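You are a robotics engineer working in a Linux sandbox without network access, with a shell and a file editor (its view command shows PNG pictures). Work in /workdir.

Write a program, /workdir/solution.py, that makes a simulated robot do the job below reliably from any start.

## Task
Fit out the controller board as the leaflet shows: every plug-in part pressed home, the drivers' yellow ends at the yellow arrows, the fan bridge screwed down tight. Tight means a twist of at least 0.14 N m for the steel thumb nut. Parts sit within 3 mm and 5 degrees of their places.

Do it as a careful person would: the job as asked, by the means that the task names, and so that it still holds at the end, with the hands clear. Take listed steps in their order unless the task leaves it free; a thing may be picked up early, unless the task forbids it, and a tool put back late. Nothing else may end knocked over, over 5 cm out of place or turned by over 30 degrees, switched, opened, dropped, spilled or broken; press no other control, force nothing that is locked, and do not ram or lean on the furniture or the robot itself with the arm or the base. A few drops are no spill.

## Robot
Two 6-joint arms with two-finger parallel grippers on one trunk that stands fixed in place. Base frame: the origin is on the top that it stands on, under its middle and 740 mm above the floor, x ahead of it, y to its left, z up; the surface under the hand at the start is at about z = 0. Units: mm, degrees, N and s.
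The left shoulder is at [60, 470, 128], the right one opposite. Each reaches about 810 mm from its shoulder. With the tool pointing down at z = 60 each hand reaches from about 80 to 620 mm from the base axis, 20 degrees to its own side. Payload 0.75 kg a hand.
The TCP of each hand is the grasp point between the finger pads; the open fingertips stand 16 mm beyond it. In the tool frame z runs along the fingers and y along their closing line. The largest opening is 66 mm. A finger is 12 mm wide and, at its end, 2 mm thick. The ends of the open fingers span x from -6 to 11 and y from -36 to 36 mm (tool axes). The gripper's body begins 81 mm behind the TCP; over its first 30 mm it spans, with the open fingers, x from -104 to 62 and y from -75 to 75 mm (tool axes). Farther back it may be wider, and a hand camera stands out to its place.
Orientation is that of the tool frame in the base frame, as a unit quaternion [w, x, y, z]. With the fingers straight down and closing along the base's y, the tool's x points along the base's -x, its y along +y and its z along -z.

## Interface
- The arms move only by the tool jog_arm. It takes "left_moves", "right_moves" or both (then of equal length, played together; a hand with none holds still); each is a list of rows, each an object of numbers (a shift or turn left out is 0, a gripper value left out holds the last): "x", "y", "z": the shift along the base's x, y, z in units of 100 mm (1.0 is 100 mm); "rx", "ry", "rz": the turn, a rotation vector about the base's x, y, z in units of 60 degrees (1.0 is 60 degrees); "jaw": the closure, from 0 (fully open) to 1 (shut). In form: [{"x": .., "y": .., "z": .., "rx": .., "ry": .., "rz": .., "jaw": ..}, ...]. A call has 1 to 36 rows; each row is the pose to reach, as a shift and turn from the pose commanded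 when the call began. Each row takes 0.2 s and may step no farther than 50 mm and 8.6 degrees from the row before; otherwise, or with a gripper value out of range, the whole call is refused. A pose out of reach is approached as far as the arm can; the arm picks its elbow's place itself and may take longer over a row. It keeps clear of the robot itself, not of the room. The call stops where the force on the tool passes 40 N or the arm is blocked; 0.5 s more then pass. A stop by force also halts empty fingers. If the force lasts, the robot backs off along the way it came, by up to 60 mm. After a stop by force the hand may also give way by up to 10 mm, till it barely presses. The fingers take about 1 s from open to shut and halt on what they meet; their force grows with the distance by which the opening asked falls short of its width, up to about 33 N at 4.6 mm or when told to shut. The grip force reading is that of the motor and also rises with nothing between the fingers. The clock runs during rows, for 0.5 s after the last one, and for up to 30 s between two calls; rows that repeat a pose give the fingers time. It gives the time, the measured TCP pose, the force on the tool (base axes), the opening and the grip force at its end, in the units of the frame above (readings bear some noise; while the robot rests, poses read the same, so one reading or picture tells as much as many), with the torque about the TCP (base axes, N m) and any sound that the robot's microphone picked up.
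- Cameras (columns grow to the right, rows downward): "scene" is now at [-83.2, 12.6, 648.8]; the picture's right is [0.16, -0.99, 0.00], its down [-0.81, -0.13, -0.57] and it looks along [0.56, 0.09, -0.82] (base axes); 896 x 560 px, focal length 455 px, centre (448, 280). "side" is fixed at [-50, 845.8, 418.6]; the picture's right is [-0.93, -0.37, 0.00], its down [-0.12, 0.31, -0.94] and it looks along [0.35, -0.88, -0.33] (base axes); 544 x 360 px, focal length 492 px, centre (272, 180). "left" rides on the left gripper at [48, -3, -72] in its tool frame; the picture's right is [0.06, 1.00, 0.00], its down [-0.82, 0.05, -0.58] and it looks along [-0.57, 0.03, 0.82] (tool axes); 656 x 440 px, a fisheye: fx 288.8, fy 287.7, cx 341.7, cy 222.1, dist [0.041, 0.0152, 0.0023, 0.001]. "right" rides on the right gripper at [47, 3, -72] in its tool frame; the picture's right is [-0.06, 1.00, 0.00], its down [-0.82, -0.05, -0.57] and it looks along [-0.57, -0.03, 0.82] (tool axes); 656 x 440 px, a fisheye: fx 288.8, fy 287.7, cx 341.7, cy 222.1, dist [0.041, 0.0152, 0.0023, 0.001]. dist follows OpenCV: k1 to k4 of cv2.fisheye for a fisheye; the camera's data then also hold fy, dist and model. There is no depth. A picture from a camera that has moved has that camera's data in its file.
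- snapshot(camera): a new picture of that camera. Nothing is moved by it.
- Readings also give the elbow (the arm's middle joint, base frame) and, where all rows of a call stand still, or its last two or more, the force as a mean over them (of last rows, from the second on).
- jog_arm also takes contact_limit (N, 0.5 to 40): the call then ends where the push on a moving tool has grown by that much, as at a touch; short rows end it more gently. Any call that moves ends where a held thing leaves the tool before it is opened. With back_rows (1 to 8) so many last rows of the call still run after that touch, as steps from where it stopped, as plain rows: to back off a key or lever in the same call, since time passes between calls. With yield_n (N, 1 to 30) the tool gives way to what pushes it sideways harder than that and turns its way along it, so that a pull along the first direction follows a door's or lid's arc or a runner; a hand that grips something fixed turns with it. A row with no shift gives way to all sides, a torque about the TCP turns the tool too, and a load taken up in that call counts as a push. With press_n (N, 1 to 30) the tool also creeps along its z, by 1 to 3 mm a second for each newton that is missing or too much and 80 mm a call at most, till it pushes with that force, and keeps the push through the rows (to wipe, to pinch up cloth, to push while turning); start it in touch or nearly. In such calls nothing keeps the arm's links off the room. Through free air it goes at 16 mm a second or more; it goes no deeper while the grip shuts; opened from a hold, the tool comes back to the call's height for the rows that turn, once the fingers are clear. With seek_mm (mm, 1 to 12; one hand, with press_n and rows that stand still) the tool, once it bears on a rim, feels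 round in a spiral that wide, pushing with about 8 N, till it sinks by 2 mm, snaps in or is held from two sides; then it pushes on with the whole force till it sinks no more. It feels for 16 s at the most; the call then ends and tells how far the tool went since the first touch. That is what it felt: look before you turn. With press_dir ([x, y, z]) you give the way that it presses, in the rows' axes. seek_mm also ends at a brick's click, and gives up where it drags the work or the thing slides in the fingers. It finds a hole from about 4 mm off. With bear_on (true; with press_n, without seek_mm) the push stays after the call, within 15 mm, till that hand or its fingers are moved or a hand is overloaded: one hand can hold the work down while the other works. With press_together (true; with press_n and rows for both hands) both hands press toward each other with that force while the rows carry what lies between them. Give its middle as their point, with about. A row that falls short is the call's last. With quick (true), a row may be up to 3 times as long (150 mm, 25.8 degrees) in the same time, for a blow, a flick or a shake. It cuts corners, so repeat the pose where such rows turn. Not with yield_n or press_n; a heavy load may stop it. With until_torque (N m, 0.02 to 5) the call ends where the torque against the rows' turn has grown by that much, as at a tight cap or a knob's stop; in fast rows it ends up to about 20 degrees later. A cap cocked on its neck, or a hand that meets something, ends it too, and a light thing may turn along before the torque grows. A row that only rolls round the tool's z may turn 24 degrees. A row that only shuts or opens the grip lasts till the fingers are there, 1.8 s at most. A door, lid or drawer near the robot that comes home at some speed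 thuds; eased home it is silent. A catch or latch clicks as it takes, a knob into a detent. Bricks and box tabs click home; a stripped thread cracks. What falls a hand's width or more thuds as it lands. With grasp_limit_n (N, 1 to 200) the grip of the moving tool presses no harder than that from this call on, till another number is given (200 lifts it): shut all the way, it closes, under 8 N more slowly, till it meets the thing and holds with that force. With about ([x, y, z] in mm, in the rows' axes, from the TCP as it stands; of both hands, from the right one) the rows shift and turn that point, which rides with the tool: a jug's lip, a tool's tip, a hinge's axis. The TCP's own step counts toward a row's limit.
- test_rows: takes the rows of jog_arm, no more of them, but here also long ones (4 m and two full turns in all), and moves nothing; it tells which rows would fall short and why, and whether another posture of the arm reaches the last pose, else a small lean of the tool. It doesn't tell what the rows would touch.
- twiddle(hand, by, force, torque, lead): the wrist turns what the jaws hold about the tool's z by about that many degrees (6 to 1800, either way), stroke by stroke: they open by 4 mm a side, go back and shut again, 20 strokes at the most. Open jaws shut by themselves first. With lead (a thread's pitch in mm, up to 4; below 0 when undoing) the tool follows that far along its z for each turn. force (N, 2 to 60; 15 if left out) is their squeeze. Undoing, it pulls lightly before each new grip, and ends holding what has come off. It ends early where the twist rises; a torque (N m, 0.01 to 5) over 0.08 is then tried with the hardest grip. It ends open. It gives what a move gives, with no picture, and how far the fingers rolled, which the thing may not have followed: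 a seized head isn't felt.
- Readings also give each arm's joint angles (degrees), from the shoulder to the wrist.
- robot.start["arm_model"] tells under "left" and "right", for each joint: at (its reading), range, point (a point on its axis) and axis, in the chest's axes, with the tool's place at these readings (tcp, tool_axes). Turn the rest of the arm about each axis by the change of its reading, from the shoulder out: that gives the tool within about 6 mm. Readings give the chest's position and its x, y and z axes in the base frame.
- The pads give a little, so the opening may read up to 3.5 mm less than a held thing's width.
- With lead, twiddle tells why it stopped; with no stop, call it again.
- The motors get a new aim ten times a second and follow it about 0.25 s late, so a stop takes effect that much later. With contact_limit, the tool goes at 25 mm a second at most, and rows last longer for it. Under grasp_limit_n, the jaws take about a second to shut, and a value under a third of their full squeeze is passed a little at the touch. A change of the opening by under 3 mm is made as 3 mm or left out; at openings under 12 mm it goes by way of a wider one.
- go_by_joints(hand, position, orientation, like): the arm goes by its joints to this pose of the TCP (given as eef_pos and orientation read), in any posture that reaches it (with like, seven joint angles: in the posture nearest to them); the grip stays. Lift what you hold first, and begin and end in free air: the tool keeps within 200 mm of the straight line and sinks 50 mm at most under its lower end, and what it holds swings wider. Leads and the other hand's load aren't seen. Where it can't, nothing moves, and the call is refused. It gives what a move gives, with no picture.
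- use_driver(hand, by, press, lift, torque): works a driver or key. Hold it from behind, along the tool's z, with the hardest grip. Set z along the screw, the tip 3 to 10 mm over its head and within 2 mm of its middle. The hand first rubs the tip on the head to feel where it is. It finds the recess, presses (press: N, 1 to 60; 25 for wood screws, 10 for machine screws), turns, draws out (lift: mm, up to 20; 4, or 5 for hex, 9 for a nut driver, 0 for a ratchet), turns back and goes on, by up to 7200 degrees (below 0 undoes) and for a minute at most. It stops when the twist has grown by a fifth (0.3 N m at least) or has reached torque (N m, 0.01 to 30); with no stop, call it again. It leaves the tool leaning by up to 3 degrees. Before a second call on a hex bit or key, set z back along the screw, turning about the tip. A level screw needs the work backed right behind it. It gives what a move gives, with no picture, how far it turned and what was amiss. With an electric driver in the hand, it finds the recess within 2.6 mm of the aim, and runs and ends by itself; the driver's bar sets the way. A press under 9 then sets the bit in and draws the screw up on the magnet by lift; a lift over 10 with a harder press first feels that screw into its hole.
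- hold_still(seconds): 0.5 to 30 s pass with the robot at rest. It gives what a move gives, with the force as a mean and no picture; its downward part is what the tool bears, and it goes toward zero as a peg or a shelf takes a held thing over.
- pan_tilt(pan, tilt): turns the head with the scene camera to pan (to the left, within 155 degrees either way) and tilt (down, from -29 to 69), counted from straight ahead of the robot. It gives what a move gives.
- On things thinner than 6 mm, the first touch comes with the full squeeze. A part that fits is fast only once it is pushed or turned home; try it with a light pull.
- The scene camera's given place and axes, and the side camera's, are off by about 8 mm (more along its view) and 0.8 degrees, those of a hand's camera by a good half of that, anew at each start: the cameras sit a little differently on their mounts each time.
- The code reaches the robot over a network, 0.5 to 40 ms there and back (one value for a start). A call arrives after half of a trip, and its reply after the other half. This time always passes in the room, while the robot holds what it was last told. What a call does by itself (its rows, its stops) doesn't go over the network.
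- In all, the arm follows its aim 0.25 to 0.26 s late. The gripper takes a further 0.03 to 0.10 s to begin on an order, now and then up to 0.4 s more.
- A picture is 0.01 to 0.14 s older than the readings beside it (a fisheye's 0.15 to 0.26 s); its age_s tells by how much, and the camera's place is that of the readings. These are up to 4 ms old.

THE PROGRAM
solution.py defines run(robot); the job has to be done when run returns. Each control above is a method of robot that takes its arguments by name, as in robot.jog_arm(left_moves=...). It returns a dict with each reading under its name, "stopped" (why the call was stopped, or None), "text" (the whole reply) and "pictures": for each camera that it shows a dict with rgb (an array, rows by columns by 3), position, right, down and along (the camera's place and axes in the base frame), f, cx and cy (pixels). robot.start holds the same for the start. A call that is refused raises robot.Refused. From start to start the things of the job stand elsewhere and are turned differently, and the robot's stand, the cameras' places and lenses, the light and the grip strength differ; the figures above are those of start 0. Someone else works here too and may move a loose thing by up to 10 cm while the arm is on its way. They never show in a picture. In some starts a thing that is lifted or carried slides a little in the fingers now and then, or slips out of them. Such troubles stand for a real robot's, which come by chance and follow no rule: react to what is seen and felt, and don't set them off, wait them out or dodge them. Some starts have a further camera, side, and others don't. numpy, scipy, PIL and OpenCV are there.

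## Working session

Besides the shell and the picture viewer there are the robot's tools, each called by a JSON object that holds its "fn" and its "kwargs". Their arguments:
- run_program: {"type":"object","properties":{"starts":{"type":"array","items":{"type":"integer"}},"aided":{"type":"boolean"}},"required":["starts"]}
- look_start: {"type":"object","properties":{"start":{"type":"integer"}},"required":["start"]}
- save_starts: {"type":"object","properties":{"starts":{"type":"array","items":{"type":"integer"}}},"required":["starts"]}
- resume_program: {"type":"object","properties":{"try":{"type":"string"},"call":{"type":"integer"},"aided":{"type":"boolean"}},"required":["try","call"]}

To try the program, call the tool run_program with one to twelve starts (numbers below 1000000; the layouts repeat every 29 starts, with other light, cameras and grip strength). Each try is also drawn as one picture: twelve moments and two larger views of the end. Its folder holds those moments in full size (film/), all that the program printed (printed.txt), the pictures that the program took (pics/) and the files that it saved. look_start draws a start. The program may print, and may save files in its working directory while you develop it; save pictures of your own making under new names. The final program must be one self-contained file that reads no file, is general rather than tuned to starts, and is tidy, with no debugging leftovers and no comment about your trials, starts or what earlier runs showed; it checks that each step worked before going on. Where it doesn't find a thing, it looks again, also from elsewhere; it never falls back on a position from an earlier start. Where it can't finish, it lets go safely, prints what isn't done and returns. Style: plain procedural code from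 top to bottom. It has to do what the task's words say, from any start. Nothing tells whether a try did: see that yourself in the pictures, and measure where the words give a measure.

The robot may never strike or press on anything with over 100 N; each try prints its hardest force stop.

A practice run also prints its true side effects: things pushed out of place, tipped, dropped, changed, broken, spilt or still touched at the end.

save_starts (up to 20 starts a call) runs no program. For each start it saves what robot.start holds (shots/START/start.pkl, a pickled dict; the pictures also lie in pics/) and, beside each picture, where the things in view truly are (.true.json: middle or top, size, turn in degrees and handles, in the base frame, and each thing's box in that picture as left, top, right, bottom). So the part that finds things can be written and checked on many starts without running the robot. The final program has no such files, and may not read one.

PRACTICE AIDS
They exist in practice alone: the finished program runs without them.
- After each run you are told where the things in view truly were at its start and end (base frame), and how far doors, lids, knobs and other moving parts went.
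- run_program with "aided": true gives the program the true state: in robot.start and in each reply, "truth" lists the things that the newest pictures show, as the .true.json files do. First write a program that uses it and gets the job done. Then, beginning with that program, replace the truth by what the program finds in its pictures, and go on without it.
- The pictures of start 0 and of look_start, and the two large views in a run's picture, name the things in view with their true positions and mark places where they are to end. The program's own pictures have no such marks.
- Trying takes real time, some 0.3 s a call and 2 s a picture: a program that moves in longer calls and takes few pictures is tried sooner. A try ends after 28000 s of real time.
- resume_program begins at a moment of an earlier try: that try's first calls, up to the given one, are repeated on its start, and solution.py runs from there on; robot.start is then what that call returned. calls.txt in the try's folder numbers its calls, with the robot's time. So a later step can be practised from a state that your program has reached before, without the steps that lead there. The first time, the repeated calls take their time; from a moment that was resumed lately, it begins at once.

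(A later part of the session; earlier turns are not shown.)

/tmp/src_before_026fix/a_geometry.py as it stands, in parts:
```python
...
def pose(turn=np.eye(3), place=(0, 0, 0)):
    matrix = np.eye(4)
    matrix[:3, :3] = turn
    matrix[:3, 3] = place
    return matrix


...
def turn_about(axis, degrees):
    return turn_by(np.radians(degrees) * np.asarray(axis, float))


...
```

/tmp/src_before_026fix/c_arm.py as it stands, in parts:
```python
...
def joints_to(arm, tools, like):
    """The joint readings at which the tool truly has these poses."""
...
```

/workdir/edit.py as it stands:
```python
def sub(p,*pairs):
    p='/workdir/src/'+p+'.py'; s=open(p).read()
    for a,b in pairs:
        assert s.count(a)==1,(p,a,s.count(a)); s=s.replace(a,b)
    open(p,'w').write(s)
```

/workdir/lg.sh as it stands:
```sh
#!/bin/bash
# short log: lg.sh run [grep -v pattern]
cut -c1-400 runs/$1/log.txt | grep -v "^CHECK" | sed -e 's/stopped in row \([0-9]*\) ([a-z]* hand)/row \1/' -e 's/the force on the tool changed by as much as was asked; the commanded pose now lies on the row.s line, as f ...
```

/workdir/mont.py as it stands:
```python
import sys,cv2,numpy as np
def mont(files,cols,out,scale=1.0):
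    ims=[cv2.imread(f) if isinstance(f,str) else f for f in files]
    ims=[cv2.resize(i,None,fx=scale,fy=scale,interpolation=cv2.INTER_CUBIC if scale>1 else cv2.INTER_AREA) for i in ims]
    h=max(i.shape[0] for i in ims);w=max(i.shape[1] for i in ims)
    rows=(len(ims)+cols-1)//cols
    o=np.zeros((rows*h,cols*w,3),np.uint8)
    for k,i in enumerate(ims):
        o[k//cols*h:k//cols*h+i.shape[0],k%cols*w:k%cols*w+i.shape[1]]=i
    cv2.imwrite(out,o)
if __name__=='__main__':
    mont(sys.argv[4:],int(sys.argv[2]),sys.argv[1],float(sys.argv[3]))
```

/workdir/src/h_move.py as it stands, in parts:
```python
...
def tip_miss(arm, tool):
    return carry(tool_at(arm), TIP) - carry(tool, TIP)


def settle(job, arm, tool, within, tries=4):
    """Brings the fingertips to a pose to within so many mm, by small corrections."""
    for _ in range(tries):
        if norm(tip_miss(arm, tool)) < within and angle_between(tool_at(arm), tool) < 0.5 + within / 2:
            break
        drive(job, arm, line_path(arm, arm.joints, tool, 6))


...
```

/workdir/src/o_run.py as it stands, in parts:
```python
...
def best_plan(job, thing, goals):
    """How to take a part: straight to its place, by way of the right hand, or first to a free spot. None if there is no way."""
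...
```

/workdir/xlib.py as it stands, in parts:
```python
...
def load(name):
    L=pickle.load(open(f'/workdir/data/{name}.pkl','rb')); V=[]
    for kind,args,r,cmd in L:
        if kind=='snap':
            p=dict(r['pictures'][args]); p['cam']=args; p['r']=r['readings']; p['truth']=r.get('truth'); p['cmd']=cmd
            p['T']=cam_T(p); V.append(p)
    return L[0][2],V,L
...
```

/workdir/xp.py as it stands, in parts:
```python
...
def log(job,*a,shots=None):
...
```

```bash
cd /workdir; cat > /tmp/e3.py <<'E'
import sys; sys.path.insert(0,'/workdir')
from edit import sub
sub('m_act',('turn_about(X, 10) @ -Y','turn_about(X, 10) @ Y'),
 ('''        settle(job, arm, tool, 0.6, 2)
    log(job, "at grip"''','''        settle(job, arm, tool, 0.6, 3)
    log(job, "at grip"'''))
sub('l_plan',('''    flats = FLAT_TURNS if held.kind in ("driver", "nut") else FLAT_TURNS[4:5] if held.kind == "bridge" else FLAT_TURNS[:4]
''','''    flats = FLAT_TURNS[4:5] if held.kind == "bridge" else FLAT_TURNS
'''),
('- 0.6 * (places[:, 2, 2] > 0.9)','+ (0.3 if "fuse" in held.kind else -0.6) * (places[:, 2, 2] > 0.9)'))
sub('i_room',('''**{name: [((-5.9, 5.9), (-width / 2, width / 2), (0, 13.9))] for name, width in PLUG_WIDTHS.items()}}''',
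'''**{name: [((-5.9, 5.9), (-width / 2, width / 2), (0, 13.9)), ((-3.2, 3.2), (0.4 - width / 2, width / 2 - 0.4), (-8.1, 0))]
                  for name, width in PLUG_WIDTHS.items()}}'''))
sub('h_move',('''    for _ in range(tries):
        if norm(tip_miss''','''    for _ in range(tries):
        open("settle.txt", "a").write("%s %d %.2f %s dq %s leads %s\\n" % (arm.hand, _, norm(tip_miss(arm, tool)), tip_miss(arm, tool), joints_to(arm, tool, arm.joints) - arm.joints, arm.leads.T.ravel()))  # dev
        if norm(tip_miss'''))
E
python3 /tmp/e3.py; cat > t44.py <<'E'
from xp import *
job,more=pickle.load(open(f'runs/027_start14/ck/363.pkl','rb'))
for kind,goals in job.tasks[4:11]:
    t=[t for t in job.things if t.kind==kind][0]; t0=time.time(); p=best_plan(job,t,goals); print(kind,t.pose[2,:3].round(1),p and (p.arm.hand,p.aside,round(p.worth,2),p.pick.widths,p.pick.holds.round(2)),'%.1f s'%(time.time()-t0))
E
timeout 200 python3 t44.py
```

```text
blue fuse [-1.   0.  -0.1] ('right', False, np.float64(1.85), np.float64(19.0), np.float64(0.75)) 2.2 s
red fuse [ 1.  0. -0.] ('right', False, np.float64(1.86), np.float64(19.0), np.float64(0.75)) 2.0 s
relay [ 1. -0. -0.] ('right', False, np.float64(2.25), np.float64(23.0), np.float64(1.0)) 2.1 s
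memory stick [ 0. -0.  1.] ('left', False, np.float64(2.6), np.float64(8.0), np.float64(1.0)) 1.3 s
green plug [-1. -0.  0.] ('right', False, np.float64(2.21), np.float64(20.0), np.float64(1.0)) 2.5 s
orange plug [-1.   0.   0.1] ('right', False, np.float64(1.9), np.float64(14.2), np.float64(0.66)) 4.5 s
black plug [-0. -1. -0.] ('right', False, np.float64(1.84), np.float64(6.4), np.float64(0.64)) 11.0 s
```

{"fn": "run_program", "kwargs": {"starts": [13,14], "aided": true}}

```text
start 13: the program ran to its end; ended at 575 s after 433 calls; force stops 0; side effects: none; picture: runs/028_start13/film.png
truly, at the start (base frame, mm): fan bridge middle [444.0, 195.0, 23.0], turned -92.0 degrees; stepper driver middle [240.0, 380.0, 14.0], turned -142.0 degrees; stepper driver middle [237.0, 307.0, 14.0], turned 156.0 degrees; stepper driver middle [351.0, 374.0, 18.0], turned -89.0 degrees; stepper driver middle [395.0, 320.0, 11.0], turned 0.0 degrees; red fuse middle [456.0, 38.0, 3.0], turned 13.0 degrees; blue fuse middle [143.0, 169.0, 3.0], turned -164.0 degrees; grey relay middle [451.0, -20.0, 8.0], turned -143.0 degrees; memory stick middle [268.0, -34.0, 28.0], turned -90.0 degrees; green terminal plug middle [181.0, 81.0, 6.0], turned 102.0 degrees; orange terminal plug middle [239.0, -64.0, 10.0], turned -51.0 degrees; black terminal plug middle [357.0, 35.0, 11.0], turned 9.0 degrees; steel thumb nut middle [451.0, 327.0, 7.0], turned 104.0 degrees; steel thumb nut middle [95.0, 125.0, 7.0], turned -145.0 degrees; black thumb nut middle [280.0, 630.0, 94.0], turned -90.0 degrees; red scrap tray middle [295.0, 472.0, 12.0], turned -90.0 degrees
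truly, at the end (base frame, mm): fan bridge middle [444.0, 195.0, 23.0], turned -92.0 degrees; stepper driver middle [240.0, 380.0, 14.0], turned -142.0 degrees; stepper driver middle [237.0, 307.0, 14.0], turned 156.0 degrees; stepper driver middle [321.0, 218.0, 27.0], turned -89.0 degrees; stepper driver middle [394.0, 320.0, 10.0], turned 1.0 degrees; red fuse middle [456.0, 38.0, 3.0], turned 13.0 degrees; blue fuse middle [279.0, 196.0, 25.0], turned -90.0 degrees; grey relay middle [279.0, 148.0, 31.0], turned 91.0 degrees; memory stick middle [268.0, -34.0, 28.0], turned -90.0 degrees; green terminal plug middle [181.0, 81.0, 6.0], turned 102.0 degrees; orange terminal plug middle [239.0, -64.0, 10.0], turned -51.0 degrees; black terminal plug middle [357.0, 35.0, 11.0], turned 9.0 degrees; steel thumb nut middle [451.0, 327.0, 7.0], turned 104.0 degrees; steel thumb nut middle [95.0, 125.0, 7.0], turned -145.0 degrees; driver holder middle [301.0, 347.0, 6.0], turned -89.0 degrees; red scrap tray middle [295.0, 472.0, 12.0], turned -90.0 degrees
111

start 14: the program ran to its end; ended at 584 s after 441 calls; force stops 0; side effects: none; picture: runs/028_start14/film.png
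truly, at the start (base frame, mm): fan bridge middle [395.0, 97.0, 21.0], turned 79.0 degrees; stepper driver middle [242.0, 349.0, 8.0], turned -70.0 degrees; stepper driver middle [215.0, 353.0, 12.0], turned 33.0 degrees; stepper driver middle [363.0, 327.0, 14.0], turned -72.0 degrees; stepper driver middle [379.0, 287.0, 11.0], turned -108.0 degrees; red fuse middle [365.0, -76.0, 3.0], turned -8.0 degrees; blue fuse middle [348.0, -46.0, 9.0], turned -156.0 degrees; grey relay middle [157.0, 88.0, 8.0], turned -162.0 degrees; memory stick middle [268.0, -34.0, 28.0], turned -90.0 degrees; green terminal plug middle [288.0, 57.0, 6.0], turned -178.0 degrees; orange terminal plug middle [183.0, -95.0, 6.0], turned -14.0 degrees; black terminal plug middle [251.0, -99.0, 5.0], turned 18.0 degrees; steel thumb nut middle [135.0, 184.0, 7.0], turned 12.0 degrees; steel thumb nut middle [280.0, 352.0, 13.0], turned 96.0 degrees; plug holder middle [290.0, -8.0, 8.0], turned -90.0 degrees; yellow towel middle [247.0, -194.0, 19.0], its own corners [[304.0, -247.0, 1.0], [344.0, -173.0, 1.0], [125.0, -161.0, 1.0], [178.0, -324.0, 1.0]], 27% lying open
truly, at the end (base frame, mm): fan bridge middle [395.0, 97.0, 21.0], turned 79.0 degrees; stepper driver middle [242.0, 349.0, 8.0], turned -70.0 degrees; stepper driver middle [215.0, 353.0, 12.0], turned 33.0 degrees; stepper driver middle [363.0, 327.0, 14.0], turned -72.0 degrees; stepper driver middle [321.0, 186.0, 27.0], turned -90.0 degrees; red fuse middle [279.0, 240.0, 25.0], turned -90.0 degrees; blue fuse middle [348.0, -46.0, 9.0], turned -156.0 degrees; grey relay middle [157.0, 88.0, 8.0], turned -162.0 degrees; memory stick middle [268.0, -34.0, 28.0], turned -90.0 degrees; green terminal plug middle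 [288.0, 57.0, 6.0], turned -178.0 degrees; orange terminal plug middle [183.0, -95.0, 6.0], turned -14.0 degrees; black terminal plug middle [241.0, 115.0, 25.0], turned -89.0 degrees; steel thumb nut middle [135.0, 184.0, 7.0], turned 12.0 degrees; steel thumb nut middle [280.0, 352.0, 13.0], turned 96.0 degrees; driver holder middle [337.0, 347.0, 6.0], turned -91.0 degrees; red scrap tray middle [295.0, 472.0, 12.0], turned -90.0 degrees
111
```

```bash
cd /workdir; ./lg.sh 028_start13 "reach\|stock\|stop left" 170
```

```text
54/62/28 === task 0 driver 
86/71/29 inspect driver trust 0.48 met 0.62 ok #1
86/71/31 plan left worth 2.50 hold 1.00 margin 3.0 slant 0 width 12.7 up [ 0.01 -0. 1. ] 
103/83/31 at grip [ 0.33 0.08 -0.05] gap 21.4 F [-1.7, 0.0, 0.0] 
104/84/31 shut 11.6 of 12.7 
122/100/32 held left met 0.57 trust 0.32 gap 11.6 moved [-0.3 -0.1 0.4 0.2 0.1 0.7] true [245.0, 8.0, 124.0] yaw -105.0 tilt 42, off [ 0.7 0.2 -0.3] tilt 42 #4
122/100/32 goal slant 0 room 3.0 
125/103/33 probe 0.44 -> 0.47 [ 0.4 -0. -0.6 0.1 0.6 -0.4] #5
133/108/33 lined 10.1 [-0.43 -0.73 -0.1 ] 0.3 deg fix [ 0. 0. 0.1 -0. 0. 0. ] 
133/109/33 probe 0.44 -> 0.47 [ 0.5 0. -0.9 0.1 -0.2 -0.2] #6
134/110/33 lined 7.3 [-0.06 -0.13 -0.23] 0.4 deg fix [ 0.2 -0.2 0. -0. 0.1 0. ] 
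136/111/33 lowered to 2.1 [0.15 0.02 4.85] F [1.5, 0.7, 9.4] 
154/113/33 sought [0.1 0.5 2.86] 
154/114/33 probe 0.45 -> 0.48 [ 0.3 -0.1 -0.9 0.6 -0.4 -0.3] #7
154/114/33 looked [0.07 0.33 2.54] 
157/115/33 push 8 [0.02 0.24 2.9 ] F [-2.4, 2.2, 15.2] gap 11.6 
160/116/33 push 17 [-0.04 0.21 2.79] F [-0.8, 2.3, 22.0] gap 11.6 
162/117/33 push 26 [-0.02 0.28 0.49] F [1.5, -0.2, 22.0] gap 11.6 
163/119/33 probe 0.46 -> 0.46 [ 0.5 -0. -1.1 0.1 0.3 -0.4] #8
163/119/33 pushed [-0.01 0.08 -0.14] 
167/123/33 left true [321.0, 218.0, 28.0] yaw -89.0 tilt 1, off [-0.3 -0.2 -0.5] tilt 0 
177/131/33 press 4 [-0.48 -0.12 0.76] F [2.2, 0.3, 16.0] 
180/132/33 press 16.8 [-0.46 0.05 0.78] F [1.7, -0.9, 20.2] 
183/133/33 press 28 [-0.33 0.03 0.69] F [1.3, -2.4, 28.7] 
183/135/34 eased 0.6 [-0.46 -0.18 0.18] F [-1.3, 0.5, -0.9] 
195/146/35 inspect driver trust 0.48 met 0.66 ok #9
195/147/35 SEAT driver felt 0.6 aside 0.2 up 0.0 turn 0.6 true [321.0, 218.0, 27.0] yaw -89.0 tilt 0, off [-0.4 -0.2 0.5] tilt 1 
195/147/35 done 0 driver True rss 310 
195/147/35 === task 4 blue fuse 
206/156/35 inspect blue fuse trust 0.57 met 0.82 ok #10
206/156/37 plan left aside worth 1.11 hold 0.81 margin 3.0 slant 0 width 19.0 up [-1. -0. -0.] 
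220/166/37 at grip [ 0.18 -0.17 -0.13] gap 27.5 F [0.7, 0.4, -1.6] 
221/167/37 shut 17.8 of 19.0 
229/173/38 lay down [160. 25.3 2.3] up [-1. 0. 0.] slant 0 [-0.74 1.19 0.18] 
245/187/40 inspect blue fuse trust 0.51 met 0.76 ok #13
245/187/41 plan right worth 1.71 hold 0.75 margin 3.0 slant 0 width 19.0 up [-1. 0. 0.] 
262/198/42 at grip [-0.41 0.39 0.07] gap 28.0 F [-0.3, -4.0, -0.5] 
263/199/42 shut 17.8 of 19.0 
273/203/43 meeting [280. -10. 115.] slants 33.0 63.0 worth 1.18 hold 1.00 
276/208/43 held right met 0.74 trust 0.40 gap 17.8 moved [-0.2 -0.1 -0.5 0.6 -1.2 -0. ] true [279.0, -12.0, 112.0] yaw 138.0 tilt 64, off [ 0.2 0.2 -0.3] tilt 65 #16
286/216/43 at grip [-0.56 0.67 0.25] gap 12.8 F [1.1, -1.3, -0.4] 
287/217/43 shut 4.1 of 4.8 
310/235/44 held left met 0.60 trust 0.14 gap 4.0 moved [-1. -0.4 -0.2 1.7 0.5 1.1] true [248.0, 9.0, 127.0] yaw -15.0 tilt 42, off [-0.1 -0.2 -0.4] tilt 44 #19
310/235/44 goal slant 2 room 3.0 
313/238/44 probe 0.27 -> 0.29 [-0.3 0. 0.4 -0.2 0.7 0.1] #20
320/242/44 lined 10.8 [-0.13 -0.62 -0.13] 0.1 deg fix [-0.1 0.4 -0.1 -0.1 -0.1 -0. ] 
320/243/44 probe 0.34 -> 0.41 [ 0. -0. -0.2 -0.2 2.2 -0.2] #21
327/248/44 lined 8.0 [-0.75 -0.06 -0.55] 0.2 deg fix [-0.2 0.1 -0. -0. -0. -0. ] 
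328/249/44 lowered to 2.8 [-0.76 -0.04 5.57] F [-2.6, -1.9, 6.2] 
339/251/44 sought [-0.6 0.07 3.87] 
339/252/45 probe 0.34 -> 0.40 [-0. -0. 0. -0.1 3.1 -0.4] #22
339/252/45 looked [-0.2 -0.02 3.48] 
341/253/45 push 8 [-0.52 0.15 3.74] F [-2.7, 1.7, 15.1] gap 4.0 
344/254/45 push 17 [-0.52 0.25 3.34] F [-0.1, 0.7, 19.7] gap 4.0 
347/255/45 push 26 [-0.78 0.3 0.43] F [1.3, 0.8, 24.3] gap 4.0 
348/257/45 probe 0.30 -> 0.36 [-0.1 -0.1 -0.1 -0.2 0.9 -0. ] #23
348/257/45 pushed [-0.32 0.05 -0.13] 
352/261/45 left true [279.0, 196.0, 25.0] yaw -90.0 tilt 1, off [-0.2 -0.2 -0.3] tilt 0 
360/267/45 press 4 [1.41 0.11 0.84] F [1.4, -1.1, 16.9] 
362/268/45 press 16.8 [1.24 0.17 0.95] F [0.9, -0.6, 22.1] 
365/269/45 press 28 [0.75 0.25 1.06] F [5.4, -3.1, 25.3] 
366/271/45 eased 1.0 [ 1.26 -0.18 0.61] F [-0.6, 0.6, -1.9] 
377/282/46 inspect blue fuse trust 0.09 met 0.60 ok #24
377/283/46 SEAT blue fuse felt 1.0 aside 0.1 up 0.0 turn 0.6 true [279.0, 196.0, 25.0] yaw -90.0 tilt 0, off [-0.2 -0.3 -0.2] tilt 0 
377/283/46 done 4 blue fuse True rss 311 
377/283/46 === task 6 relay 
391/296/47 inspect relay trust 0.61 met 0.86 ok #25
391/296/48 plan left aside worth 1.25 hold 1.00 margin 3.0 slant 16 width 23.0 up [-1. -0.01 -0.01] 
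408/308/49 at grip [-0.39 0.28 -0.11] gap 32.0 F [-4.0, 4.4, -1.5] 
409/309/49 shut 21.8 of 23.0 
418/316/49 lay down [160. 19.55 7.45] up [-1. 0. 0.] slant 15 [ 0.67 -0.92 0.51] 
434/330/52 inspect relay trust 0.59 met 0.84 ok #28
434/330/53 plan right worth 2.21 hold 1.00 margin 3.0 slant 15 width 23.0 up [-1. -0.01 -0. ] 
450/342/54 at grip [ 0.11 -0.43 -1.47] gap 31.8 F [-0.5, 1.5, 0.3] 
451/343/54 shut 21.8 of 23.0 
458/347/55 meeting [280. -10. 115.] slants 53.0 65.0 worth 1.30 hold 1.00 
461/352/55 held right met 0.53 trust 0.21 gap 21.8 moved [-0.2 -0.2 0.5 0.4 -0.5 -0.6] true [282.0, -8.0, 119.0] yaw 179.0 tilt 66, off [-0.9 0.9 0. ] tilt 65 #31
471/360/56 at grip [0.22 0.6 0.89] gap 20.8 F [-0.4, 0.4, -1.4] 
472/361/56 shut 14.4 of 15.2 
494/380/56 held left met 0.66 trust 0.21 gap 14.3 moved [ 1.3 -0.7 -1.5 1.4 -1.3 0.3] true [247.0, 9.0, 127.0] yaw 166.0 tilt 43, off [ 0.1 -0.8 -0.2] tilt 44 #34
494/380/57 goal slant 2 room 3.0 
498/383/57 probe 0.34 -> 0.43 [-0.1 0.2 -0.7 -0.4 -0.4 0.4] #35
502/386/57 lined 11.9 [-0.69 0.28 -0. ] 0.3 deg fix [ 0.1 -0.6 0.4 0. -0. -0. ] 
502/387/57 probe 0.39 -> 0.63 [-0.1 0.3 -0.7 -0.4 -0.6 0.5] #36
509/392/57 lined 9.1 [ 0.71 -0.83 -0.16] 0.4 deg fix [ 0.1 0. -0.1 -0. -0. -0. ] 
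511/393/57 lowered to 3.9 [ 0.7 -0.63 7.95] F [-1.0, 2.1, 1.8] 
529/395/57 sought [-0.69 -1.16 3.59] 
529/396/57 probe 0.31 -> 0.60 [ 0.8 0.3 -0.7 -0.3 2.5 0.5] #37
529/396/57 looked [-0.52 -1.15 3.41] 
532/397/57 push 8 [-0.64 -1.14 3.64] F [-0.6, 1.7, 15.5] gap 14.3 
535/398/57 push 17 [-0.78 -1.14 3.54] F [2.6, -2.1, 19.2] gap 14.3 
537/399/57 push 26 [-0.84 -0.93 0.84] F [3.4, -2.0, 20.5] gap 14.3 
538/401/57 probe 0.33 -> 0.59 [ 0.7 0.1 -0.6 0.2 2.5 0.3] #38
538/401/57 pushed [-0.73 -1.1 0.63] 
542/405/57 left true [279.0, 147.0, 32.0] yaw 91.0 tilt 3, off [-0.2 0.8 -1.5] tilt 0 
553/413/58 press 4 [1.62 0. 2.48] F [-1.1, 0.4, 11.6] 
555/414/58 press 16.8 [0.57 1.3 1.68] F [2.9, -1.5, 19.3] 
558/415/58 press 28 [1.14 1.29 1.19] F [4.6, -4.2, 29.4] 
559/417/58 eased 0.9 [1.56 0.92 0.56] F [-0.7, -0.7, -0.5] 
570/428/59 inspect relay trust 0.19 met 0.76 ok #39
570/429/59 SEAT relay felt 0.9 aside 0.3 up -0.0 turn 0.5 true [279.0, 148.0, 31.0] yaw 91.0 tilt 1, off [-0.4 -0. -0.5] tilt 0 
570/429/59 done 6 relay True rss 311 
```

```bash
cd /workdir && ls && wc -l src/*.py && cat full.py && cat dev.py && cat xp.py
```

```text
__pycache__
crop.py
data
dev.py
e50.py
e51.py
e52.py
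edit.py
full.py
lg.sh
mont.py
o11.txt
o2.txt
o3.txt
o8.txt
pics
runs
shots
shots.py
solution.py
src
start0
t1.py
t10.py
t11.py
t12.py
t13.py
t14.py
t15.py
t16.py
t17.py
t18.py
t19.py
t2.py
t20.py
t21.py
t22.py
t23.py
t24.py
t25.py
t26.py
t27.py
t28.py
t29.py
t3.py
t30.py
t31.py
t32.py
t4.py
t40.py
t41.py
t42.py
t43.py
t44.py
t5.py
t6.py
t7.py
t8.py
t9.py
t_fing.py
truth.pkl
v
xlib.py
xp.py
   242 src/a_geometry.py
   162 src/b_models.py
   145 src/c_arm.py
    77 src/d_grid.py
    84 src/e_edges.py
   239 src/f_search.py
   118 src/g_look.py
   139 src/h_move.py
   158 src/i_room.py
    87 src/j_travel.py
   211 src/k_find.py
    51 src/k_survey.py
   166 src/l_plan.py
   283 src/m_act.py
   232 src/n_fit.py
   137 src/o_run.py
  2531 total
import sys; sys.path.insert(0,'/workdir')
from xp import *
import traceback,resource
ORDER=None
LIMIT=3300
def run(robot):
    watchdog(5400)
    job,views=start_job(robot); done=[]
    pickle.dump(dict(views=[slim(v) for v in views],truth=job.robot.truth),open('survey.pkl','wb')); del views
    for i in ORDER or range(14):
        kind,goals=job.tasks[i]
        checkpoint(job,'task %d'%i); log(job,'=== task',i,kind)
        try: ok=do_task(job,kind,goals)
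        except Exception: open('log.txt','a').write('EXC '+traceback.format_exc()); ok=False
        log(job,'done',i,kind,ok,'rss',resource.getrusage(resource.RUSAGE_SELF).ru_maxrss//1024); done.append(int(ok))
        if job.reply['t']>LIMIT or (not ok and any(a.held for a in job.arms.values())): break
    stand_down(job)
    print(''.join(map(str,done)))
import os,sys,glob,pickle,time
os.environ['OPENBLAS_NUM_THREADS']='1'
for _f in sorted(glob.glob('/workdir/src/*.py')): exec(compile(open(_f).read(),_f,'exec'))
from mont import mont
np.set_printoptions(precision=2,suppress=True,linewidth=200)
def bgr(a): return np.ascontiguousarray(np.clip(a,0,255).astype(np.uint8)[...,::-1])
def ortho(v,x0,x1,y0,y1,z,s,T=np.eye(4),img=None):
    A,B=np.meshgrid(x0+(np.arange(int((x1-x0)*s))+.5)/s,y1-(np.arange(int((y1-y0)*s))+.5)/s)
    uv=pixels_of(v,carry(T,np.stack([A,B,np.full_like(A,z)],-1))).astype(np.float32)
    return cv2.remap(v.sharp if img is None else img,uv,None,cv2.INTER_CUBIC)
def old_views(name):
    L=pickle.load(open(f'/workdir/data/{name}.pkl','rb')); V=[]
    for kind,h,r,cmd in L:
        if kind=='snap':
            p=r['pictures'][h]; R=r['readings']
            T=pose(Rotation.from_matrix(np.array([p['right'],p['down'],p['along']]).T).as_matrix(),p['position'])
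            v=Record(image=p['rgb'].astype(np.float32),lens=Record(focal=np.array([p['f'],p.get('fy',p['f'])]),centre=np.array([p['cx'],p['cy']]),dist=p.get('dist')),pose=T.copy(),read=T,hand=h,aim=p.get('aim'),truth=r.get('truth'),cmd=cmd[h] if h in cmd else None)
            if h in('left','right'):
                w,x,y,z=R[h+'_orientation']; v.tool=pose(Rotation.from_quat([x,y,z,w]).as_matrix(),R[h+'_eef_pos']); v.q=np.array(R[h+'_joint angles'])[[0,1,3,4,5,6]]; v.gap=R[h+'_finger_gap']
            V.append(v)
    return L[0][2],V
def prep(v,fingers=()):
    v.image=v.image.astype(np.float32); m=mat_mask(v.image)>0; v.image=v.image*(PAINT_COLOURS[0]/np.median(v.image[m],0)).astype(np.float32); v.smooth=blur(v.image,0.6); v.sharp=blur(v.image,0.5)
    h,w=v.image.shape[:2]; yy,xx=np.mgrid[:h,:w]
    val=(np.hypot(xx-v.lens.centre[0],yy-v.lens.centre[1])<322)&(xx>3)&(yy>3)&(xx<w-4)&(yy<h-4)
    v.fingers=list(fingers); v.grain=0.35
    if not fingers:
        f=cv2.morphologyEx((blur(v.image,1).max(2)<75).astype(np.uint8),cv2.MORPH_OPEN,np.ones((9,9)))
        n,lab=cv2.connectedComponents(f); keep=np.unique(lab[380:]); f=np.isin(lab,keep[keep>0]).astype(np.uint8); f[:135]=0
        val&=cv2.dilate(f,np.ones((15,15)))==0
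    v.valid=val.astype(np.float32); return v
def overlay(v,things,others=(),centre=None,half=60,scale=4,gain=1.3,draw=True):
    if centre is None: c=np.array([328,220]); box=(0,0,656,440)
    else:
        c=pixels_of(v,np.array(centre,float)); box=(int(c[0]-half),int(c[1]-half),2*half,2*half)
    M=np.array([[scale,0,-scale*box[0]+(scale-1)/2],[0,scale,-scale*box[1]+(scale-1)/2]],float)
    im=bgr(cv2.warpAffine(v.sharp*gain,M,(int(box[2]*scale),int(box[3]*scale)),flags=cv2.INTER_CUBIC))
    for t in things if draw else []:
        e=visible_edges(v,t,[o for o in [*things,*others] if o is not t]); E=t.shape.edges
        d=E.tangents[e.index]*E.lengths[e.index,None]*0.3
        A=pixels_of(v,carry(t.pose,e.points-d))@M[:,:2].T+M[:,2]; B=pixels_of(v,carry(t.pose,e.points+d))@M[:,:2].T+M[:,2]
        for a,b in zip(A,B): cv2.line(im,tuple((a*16).astype(int)),tuple((b*16).astype(int)),(255,0,255),1,cv2.LINE_AA,4)
    return im
def fit_dims(build,P,insts,spacing=3,sched=(4,3,2,2,1.5,1.5,1.2),fixed=(),cam=True,sig=2.0,pose_sig=None,quiet=False):
    "insts: Records with pose, views, others; fits dims P, poses, and (cam) each view's pose against its grid information"
    names=[k for k in P if k not in fixed]; P=dict(P); P0=dict(P)
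    for reach in sched:
        sh=make_shape(build(Record(**P)),spacing); D=[]
        for k in names:
            Q=dict(P);Q[k]+=0.05; pl=planes_of([s for s in build(Record(**Q)) if s.role!='hull']).planes.astype(float)
            E=sh.edges; a=pl[E.solids[:,None],E.faces]; b=sh.seen.planes[E.solids[:,None],E.faces].astype(float)
            g=lambda p:p[...,3]-np.einsum('nfk,nk->nf',p[...,:3],E.points)
            A=np.concatenate([b[...,:3],E.tangents[:,None]],1)
            D.append(np.linalg.solve(A,np.c_[(g(a)-g(b))/0.05,np.zeros(len(A))][...,None])[...,0])
        D=np.array(D).reshape(len(names),len(sh.edges.points),3); n=len(names); N=n+6*len(insts)
        H=np.zeros((N,N)); g=np.zeros(N); st=[]; back=[]
        H[:n,:n]+=np.eye(n)/sig**2; g[:n]+=np.array([P0[k]-P[k] for k in names])/sig**2
        for i,t in enumerate(insts):
            t.shape=sh; sl=slice(n+6*i,n+6*i+6)
            if not hasattr(t,'pose0'): t.pose0=t.pose.copy()
            ps=np.array(getattr(t,'sig',pose_sig if pose_sig is not None else [10,10,10,.3,.3,.3]),float)
            H[sl,sl]+=np.diag(1/ps**2); g[sl]+=step_between(t.pose,t.pose0)/ps**2
            for v in t.views:
                e=visible_edges(v,t,t.others)
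                if len(e.index)<5: continue
                m,w,J=edge_terms(v,t.pose,e,reach); w=w*tapered(m,reach*1.1)/0.5**2
                A=np.zeros((len(m),N)); A[:,sl]=J; A[:,:n]=np.einsum('pnk,nk->np',D[:,e.index]@t.pose[:3,:3].T,J[:,:3])
                H+=A.T@(A*w[:,None]); g+=A.T@(w*m); st.append(np.c_[m,w])
                if cam:
                    if not hasattr(v,'pose0'): v.pose0=v.pose.copy()
                    C=-np.c_[J[:,:3],J[:,3:]+np.cross(t.pose[:3,3]-v.pose[:3,3],J[:,:3])]
                    Hc=C.T@(C*w[:,None])+v.H; gc=C.T@(w*m)+v.H@step_between(v.pose,v.pose0); B=A.T@(C*w[:,None])
                    H-=B@np.linalg.solve(Hc,B.T); g-=B@np.linalg.solve(Hc,gc); back.append((v,Hc,gc,B))
        x=np.linalg.solve(H,g)
        for k,d in zip(names,x): P[k]+=d
        for i,t in enumerate(insts): t.pose=nudged(t.pose,x[n+6*i:n+6*i+6])
        for v,Hc,gc,B in back: v.pose=nudged(v.pose,np.linalg.solve(Hc,gc-B.T@x))
    st=np.concatenate(st); sd=np.sqrt(np.diag(inverse(H)))
    if not quiet:
        print('n',len(st),'rms %.2f'%np.sqrt(np.average(st[:,0]**2,weights=st[:,1])),'within.7: %.2f'%np.mean((np.abs(st[:,0])<.7)&(st[:,1]>0.1)))
        print(', '.join('%s=%.2f'%(k,P[k])+('(%.1f)'%s if s>0.08 else '') for k,s in zip(names,sd)))
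    sh=make_shape(build(Record(**P)),spacing)
    for t in insts: t.shape=sh
    return P

KIND={'stepper driver':'driver','grey relay':'relay','steel thumb nut':'nut','green terminal plug':'green plug','orange terminal plug':'orange plug','black terminal plug':'black plug','red fuse':'red fuse','blue fuse':'blue fuse','memory stick':'memory stick'}
import signal,json
def watchdog(seconds):
    def stop(*a): raise SystemExit('watchdog')
    signal.signal(signal.SIGALRM,stop); signal.alarm(seconds)
watchdog(900)
def load_pic(f):
    p=json.load(open(f[:-3]+'json')); p['rgb']=cv2.imread(f)[...,::-1].copy(); return p
"experiment helpers"
import dev
from dev import *
START=os.getcwd().split('start')[-1]
class Tap:
    "counts calls; keeps truth and sounds"
    def __init__(s,robot,n=0): s.r=robot; s.start=robot.start; s.Refused=robot.Refused; s.truth={}; s.n=n; s.sounds=[]; s.note(robot.start)
    def note(s,r):
        for name in {o['name'] for o in r.get('truth') or []}: 
            new=[o for o in r['truth'] if o['name']==name]
            s.truth[name]=new+[o for o in s.truth.get(name,[]) if all(norm(np.subtract(o['centre'],q['centre']))>12 for q in new)] if name in('stepper driver','steel thumb nut') else new
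    def __getattr__(s,k):
        def f(**a):
            s.n+=1
            try: r=getattr(s.r,k)(**a)
            except s.Refused as e: open('log.txt','a').write('REFUSED %s %s\n'%(k,str(e)[:200])); raise
            s.note(r); s.last=r
            s.sounds+=[l for l in txt(r) if 'click' in l or 'thud' in l or 'crack' in l or 'sound' in l or 'hear' in l]
            return r
        return f
def txt(r): return [l for l in r['text'].split('\n') if not (':' in l and l.split(':')[0] in r and 'sound' not in l) and 'allow a turn' not in l]
def sounds(job): s=job.robot.sounds; job.robot.sounds=[]; return s or ''
def deg(s): return np.round(s*[1,1,1,57.3,57.3,57.3],1)
COUNT=[0]
def log(job,*a,shots=None):
    tag=''
    if shots:
        views,t,known=shots; COUNT[0]+=1; tag='#%d'%COUNT[0]; os.makedirs('shots',exist_ok=True); ims=[]
        for v in views:
            c=centre_of(t); half=int(np.clip(1.25*t.shape.radius*290/norm(c-v.pose[:3,3]),25,300)); ims.append(cv2.resize(overlay(v,[t],known,c,half,max(1,200//half),1.15),(240,240),interpolation=cv2.INTER_AREA))
            cv2.putText(ims[-1],tag+' '+str(a[0]),(2,14),0,0.45,(0,255,255))
        cv2.imwrite('shots/%03d.jpg'%COUNT[0],np.hstack(ims))
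        pickle.dump(([slim(v) for v in views],(t.kind,t.pose),[(k.kind,k.pose) for k in known if k.kind!='finger']),open('shots/%03d.pkl'%COUNT[0],'wb'))
    open('log.txt','a').write('%.0f/%d/%.0f '%(job.reply['t'],job.robot.n,time.process_time())+' '.join(map(str,a))+' '+tag+'\n')
def check(job,t,fresh=False):
    if not job.robot.truth: return centre_of(t).round().tolist()
    if fresh: job.robot.snapshot(camera='left')
    off=np.r_[job.grid%50-25,0]; c=centre_of(t)-off
    T=[o for n,l in job.robot.truth.items() if KIND.get(n)==t.kind for o in l]
    if not T: return 'no truth'
    o=min(T,key=lambda o:norm(c-o['centre']))
    return 'true %s yaw %s tilt %s, off %s tilt %.0f'%(o['centre'],o.get('yaw'),o.get('tilt'),(c-o['centre']).round(1),np.degrees(np.arccos(np.clip(t.pose[2,2],-1,1)))) if fresh or norm(c-o['centre'])>1.6 else 'ok'
def checkpoint(job,name,**more):
    os.makedirs('ck',exist_ok=True); r=job.robot; job.robot=None; g=vars(job).pop('guesses',None)
    pickle.dump((job,more),open('ck/%d.pkl'%r.n,'wb')); job.robot=r; open('log.txt','a').write('CHECKPOINT %d %s\n'%(r.n,name))
def restore(robot,run,n):
    job,more=pickle.load(open(f'/workdir/runs/{run}/ck/{n}.pkl','rb')); job.robot=Tap(robot,n); return job,Record(**more)
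def show(name,ims,cols=3,scale=1.0): mont(ims,cols,'/workdir/v/'+name+'.png',scale)
def slim(v):
    p=dict(v.picture); p['rgb']=cv2.imencode('.jpg',p['rgb'],[cv2.IMWRITE_JPEG_QUALITY,97,cv2.IMWRITE_JPEG_SAMPLING_FACTOR,cv2.IMWRITE_JPEG_SAMPLING_FACTOR_444])[1]
    return Record(**{**{k:x for k,x in vars(v).items() if k not in('image','smooth','sharp','valid','fingers','opening')},'picture':p})
def fat(v):
    p=dict(v.picture)
    if p['rgb'].ndim<3: p['rgb']=cv2.imdecode(p['rgb'],1)
    w=make_view(p,v.pose); vars(w).update(vars(v)); w.fingers=fingers_at(v.tool,v.gap); return w
def load_job(st):
    D=pickle.load(open(f'/workdir/data/survey_{st}.pkl','rb')); off=np.r_[(D['grid'])%50-25,0]
    V=[fat(v) for v in D['left']+D['right']]
    F=[make_thing(k,p) for k,p in pickle.load(open(f'/workdir/data/fix_{st}.pkl','rb'))]
    job=Record(board=F[0],things=F[1:],arms=D['arms'],grid=D['grid']); job.surroundings=surroundings(job,job.board.pose)
    T=[(KIND[o['name']],np.array(o['centre'])+off,o) for o in D['truth'] if o['name'] in KIND]
    return job,V,T,D
KIND['fan bridge']='bridge'
for _k in ('log','check','deg','sounds','checkpoint','txt'): setattr(dev,_k,globals()[_k])
def probe(job,arm,view):
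    "how the own camera sees the held part at the believed pose"
    t=make_thing(arm.held.kind,view.tool@arm.held.in_hand); p0=t.pose
    m0=refine(Record(**vars(t)),[view],known_but(job),(1.2,),np.eye(6)*1e6)
    m1=refine(t,[view],known_but(job),(4,3,2,1.5,1.2),in_tool_axes(view.tool,np.array([1,0.3,1,0.01,0.08,0.01])**-2))
    log(job,'probe %.2f -> %.2f'%(m0,m1),deg(step_between(arm.held.in_hand,inverse(view.tool)@t.pose)),shots=([view],make_thing(t.kind,p0),known_but(job)))
dev.probe=probe
def start_job(robot):
    job=begin(Tap(robot)); views=first_survey(job); job.tasks=task_list(job.board.pose); take_stock(job,views); return job,views
```

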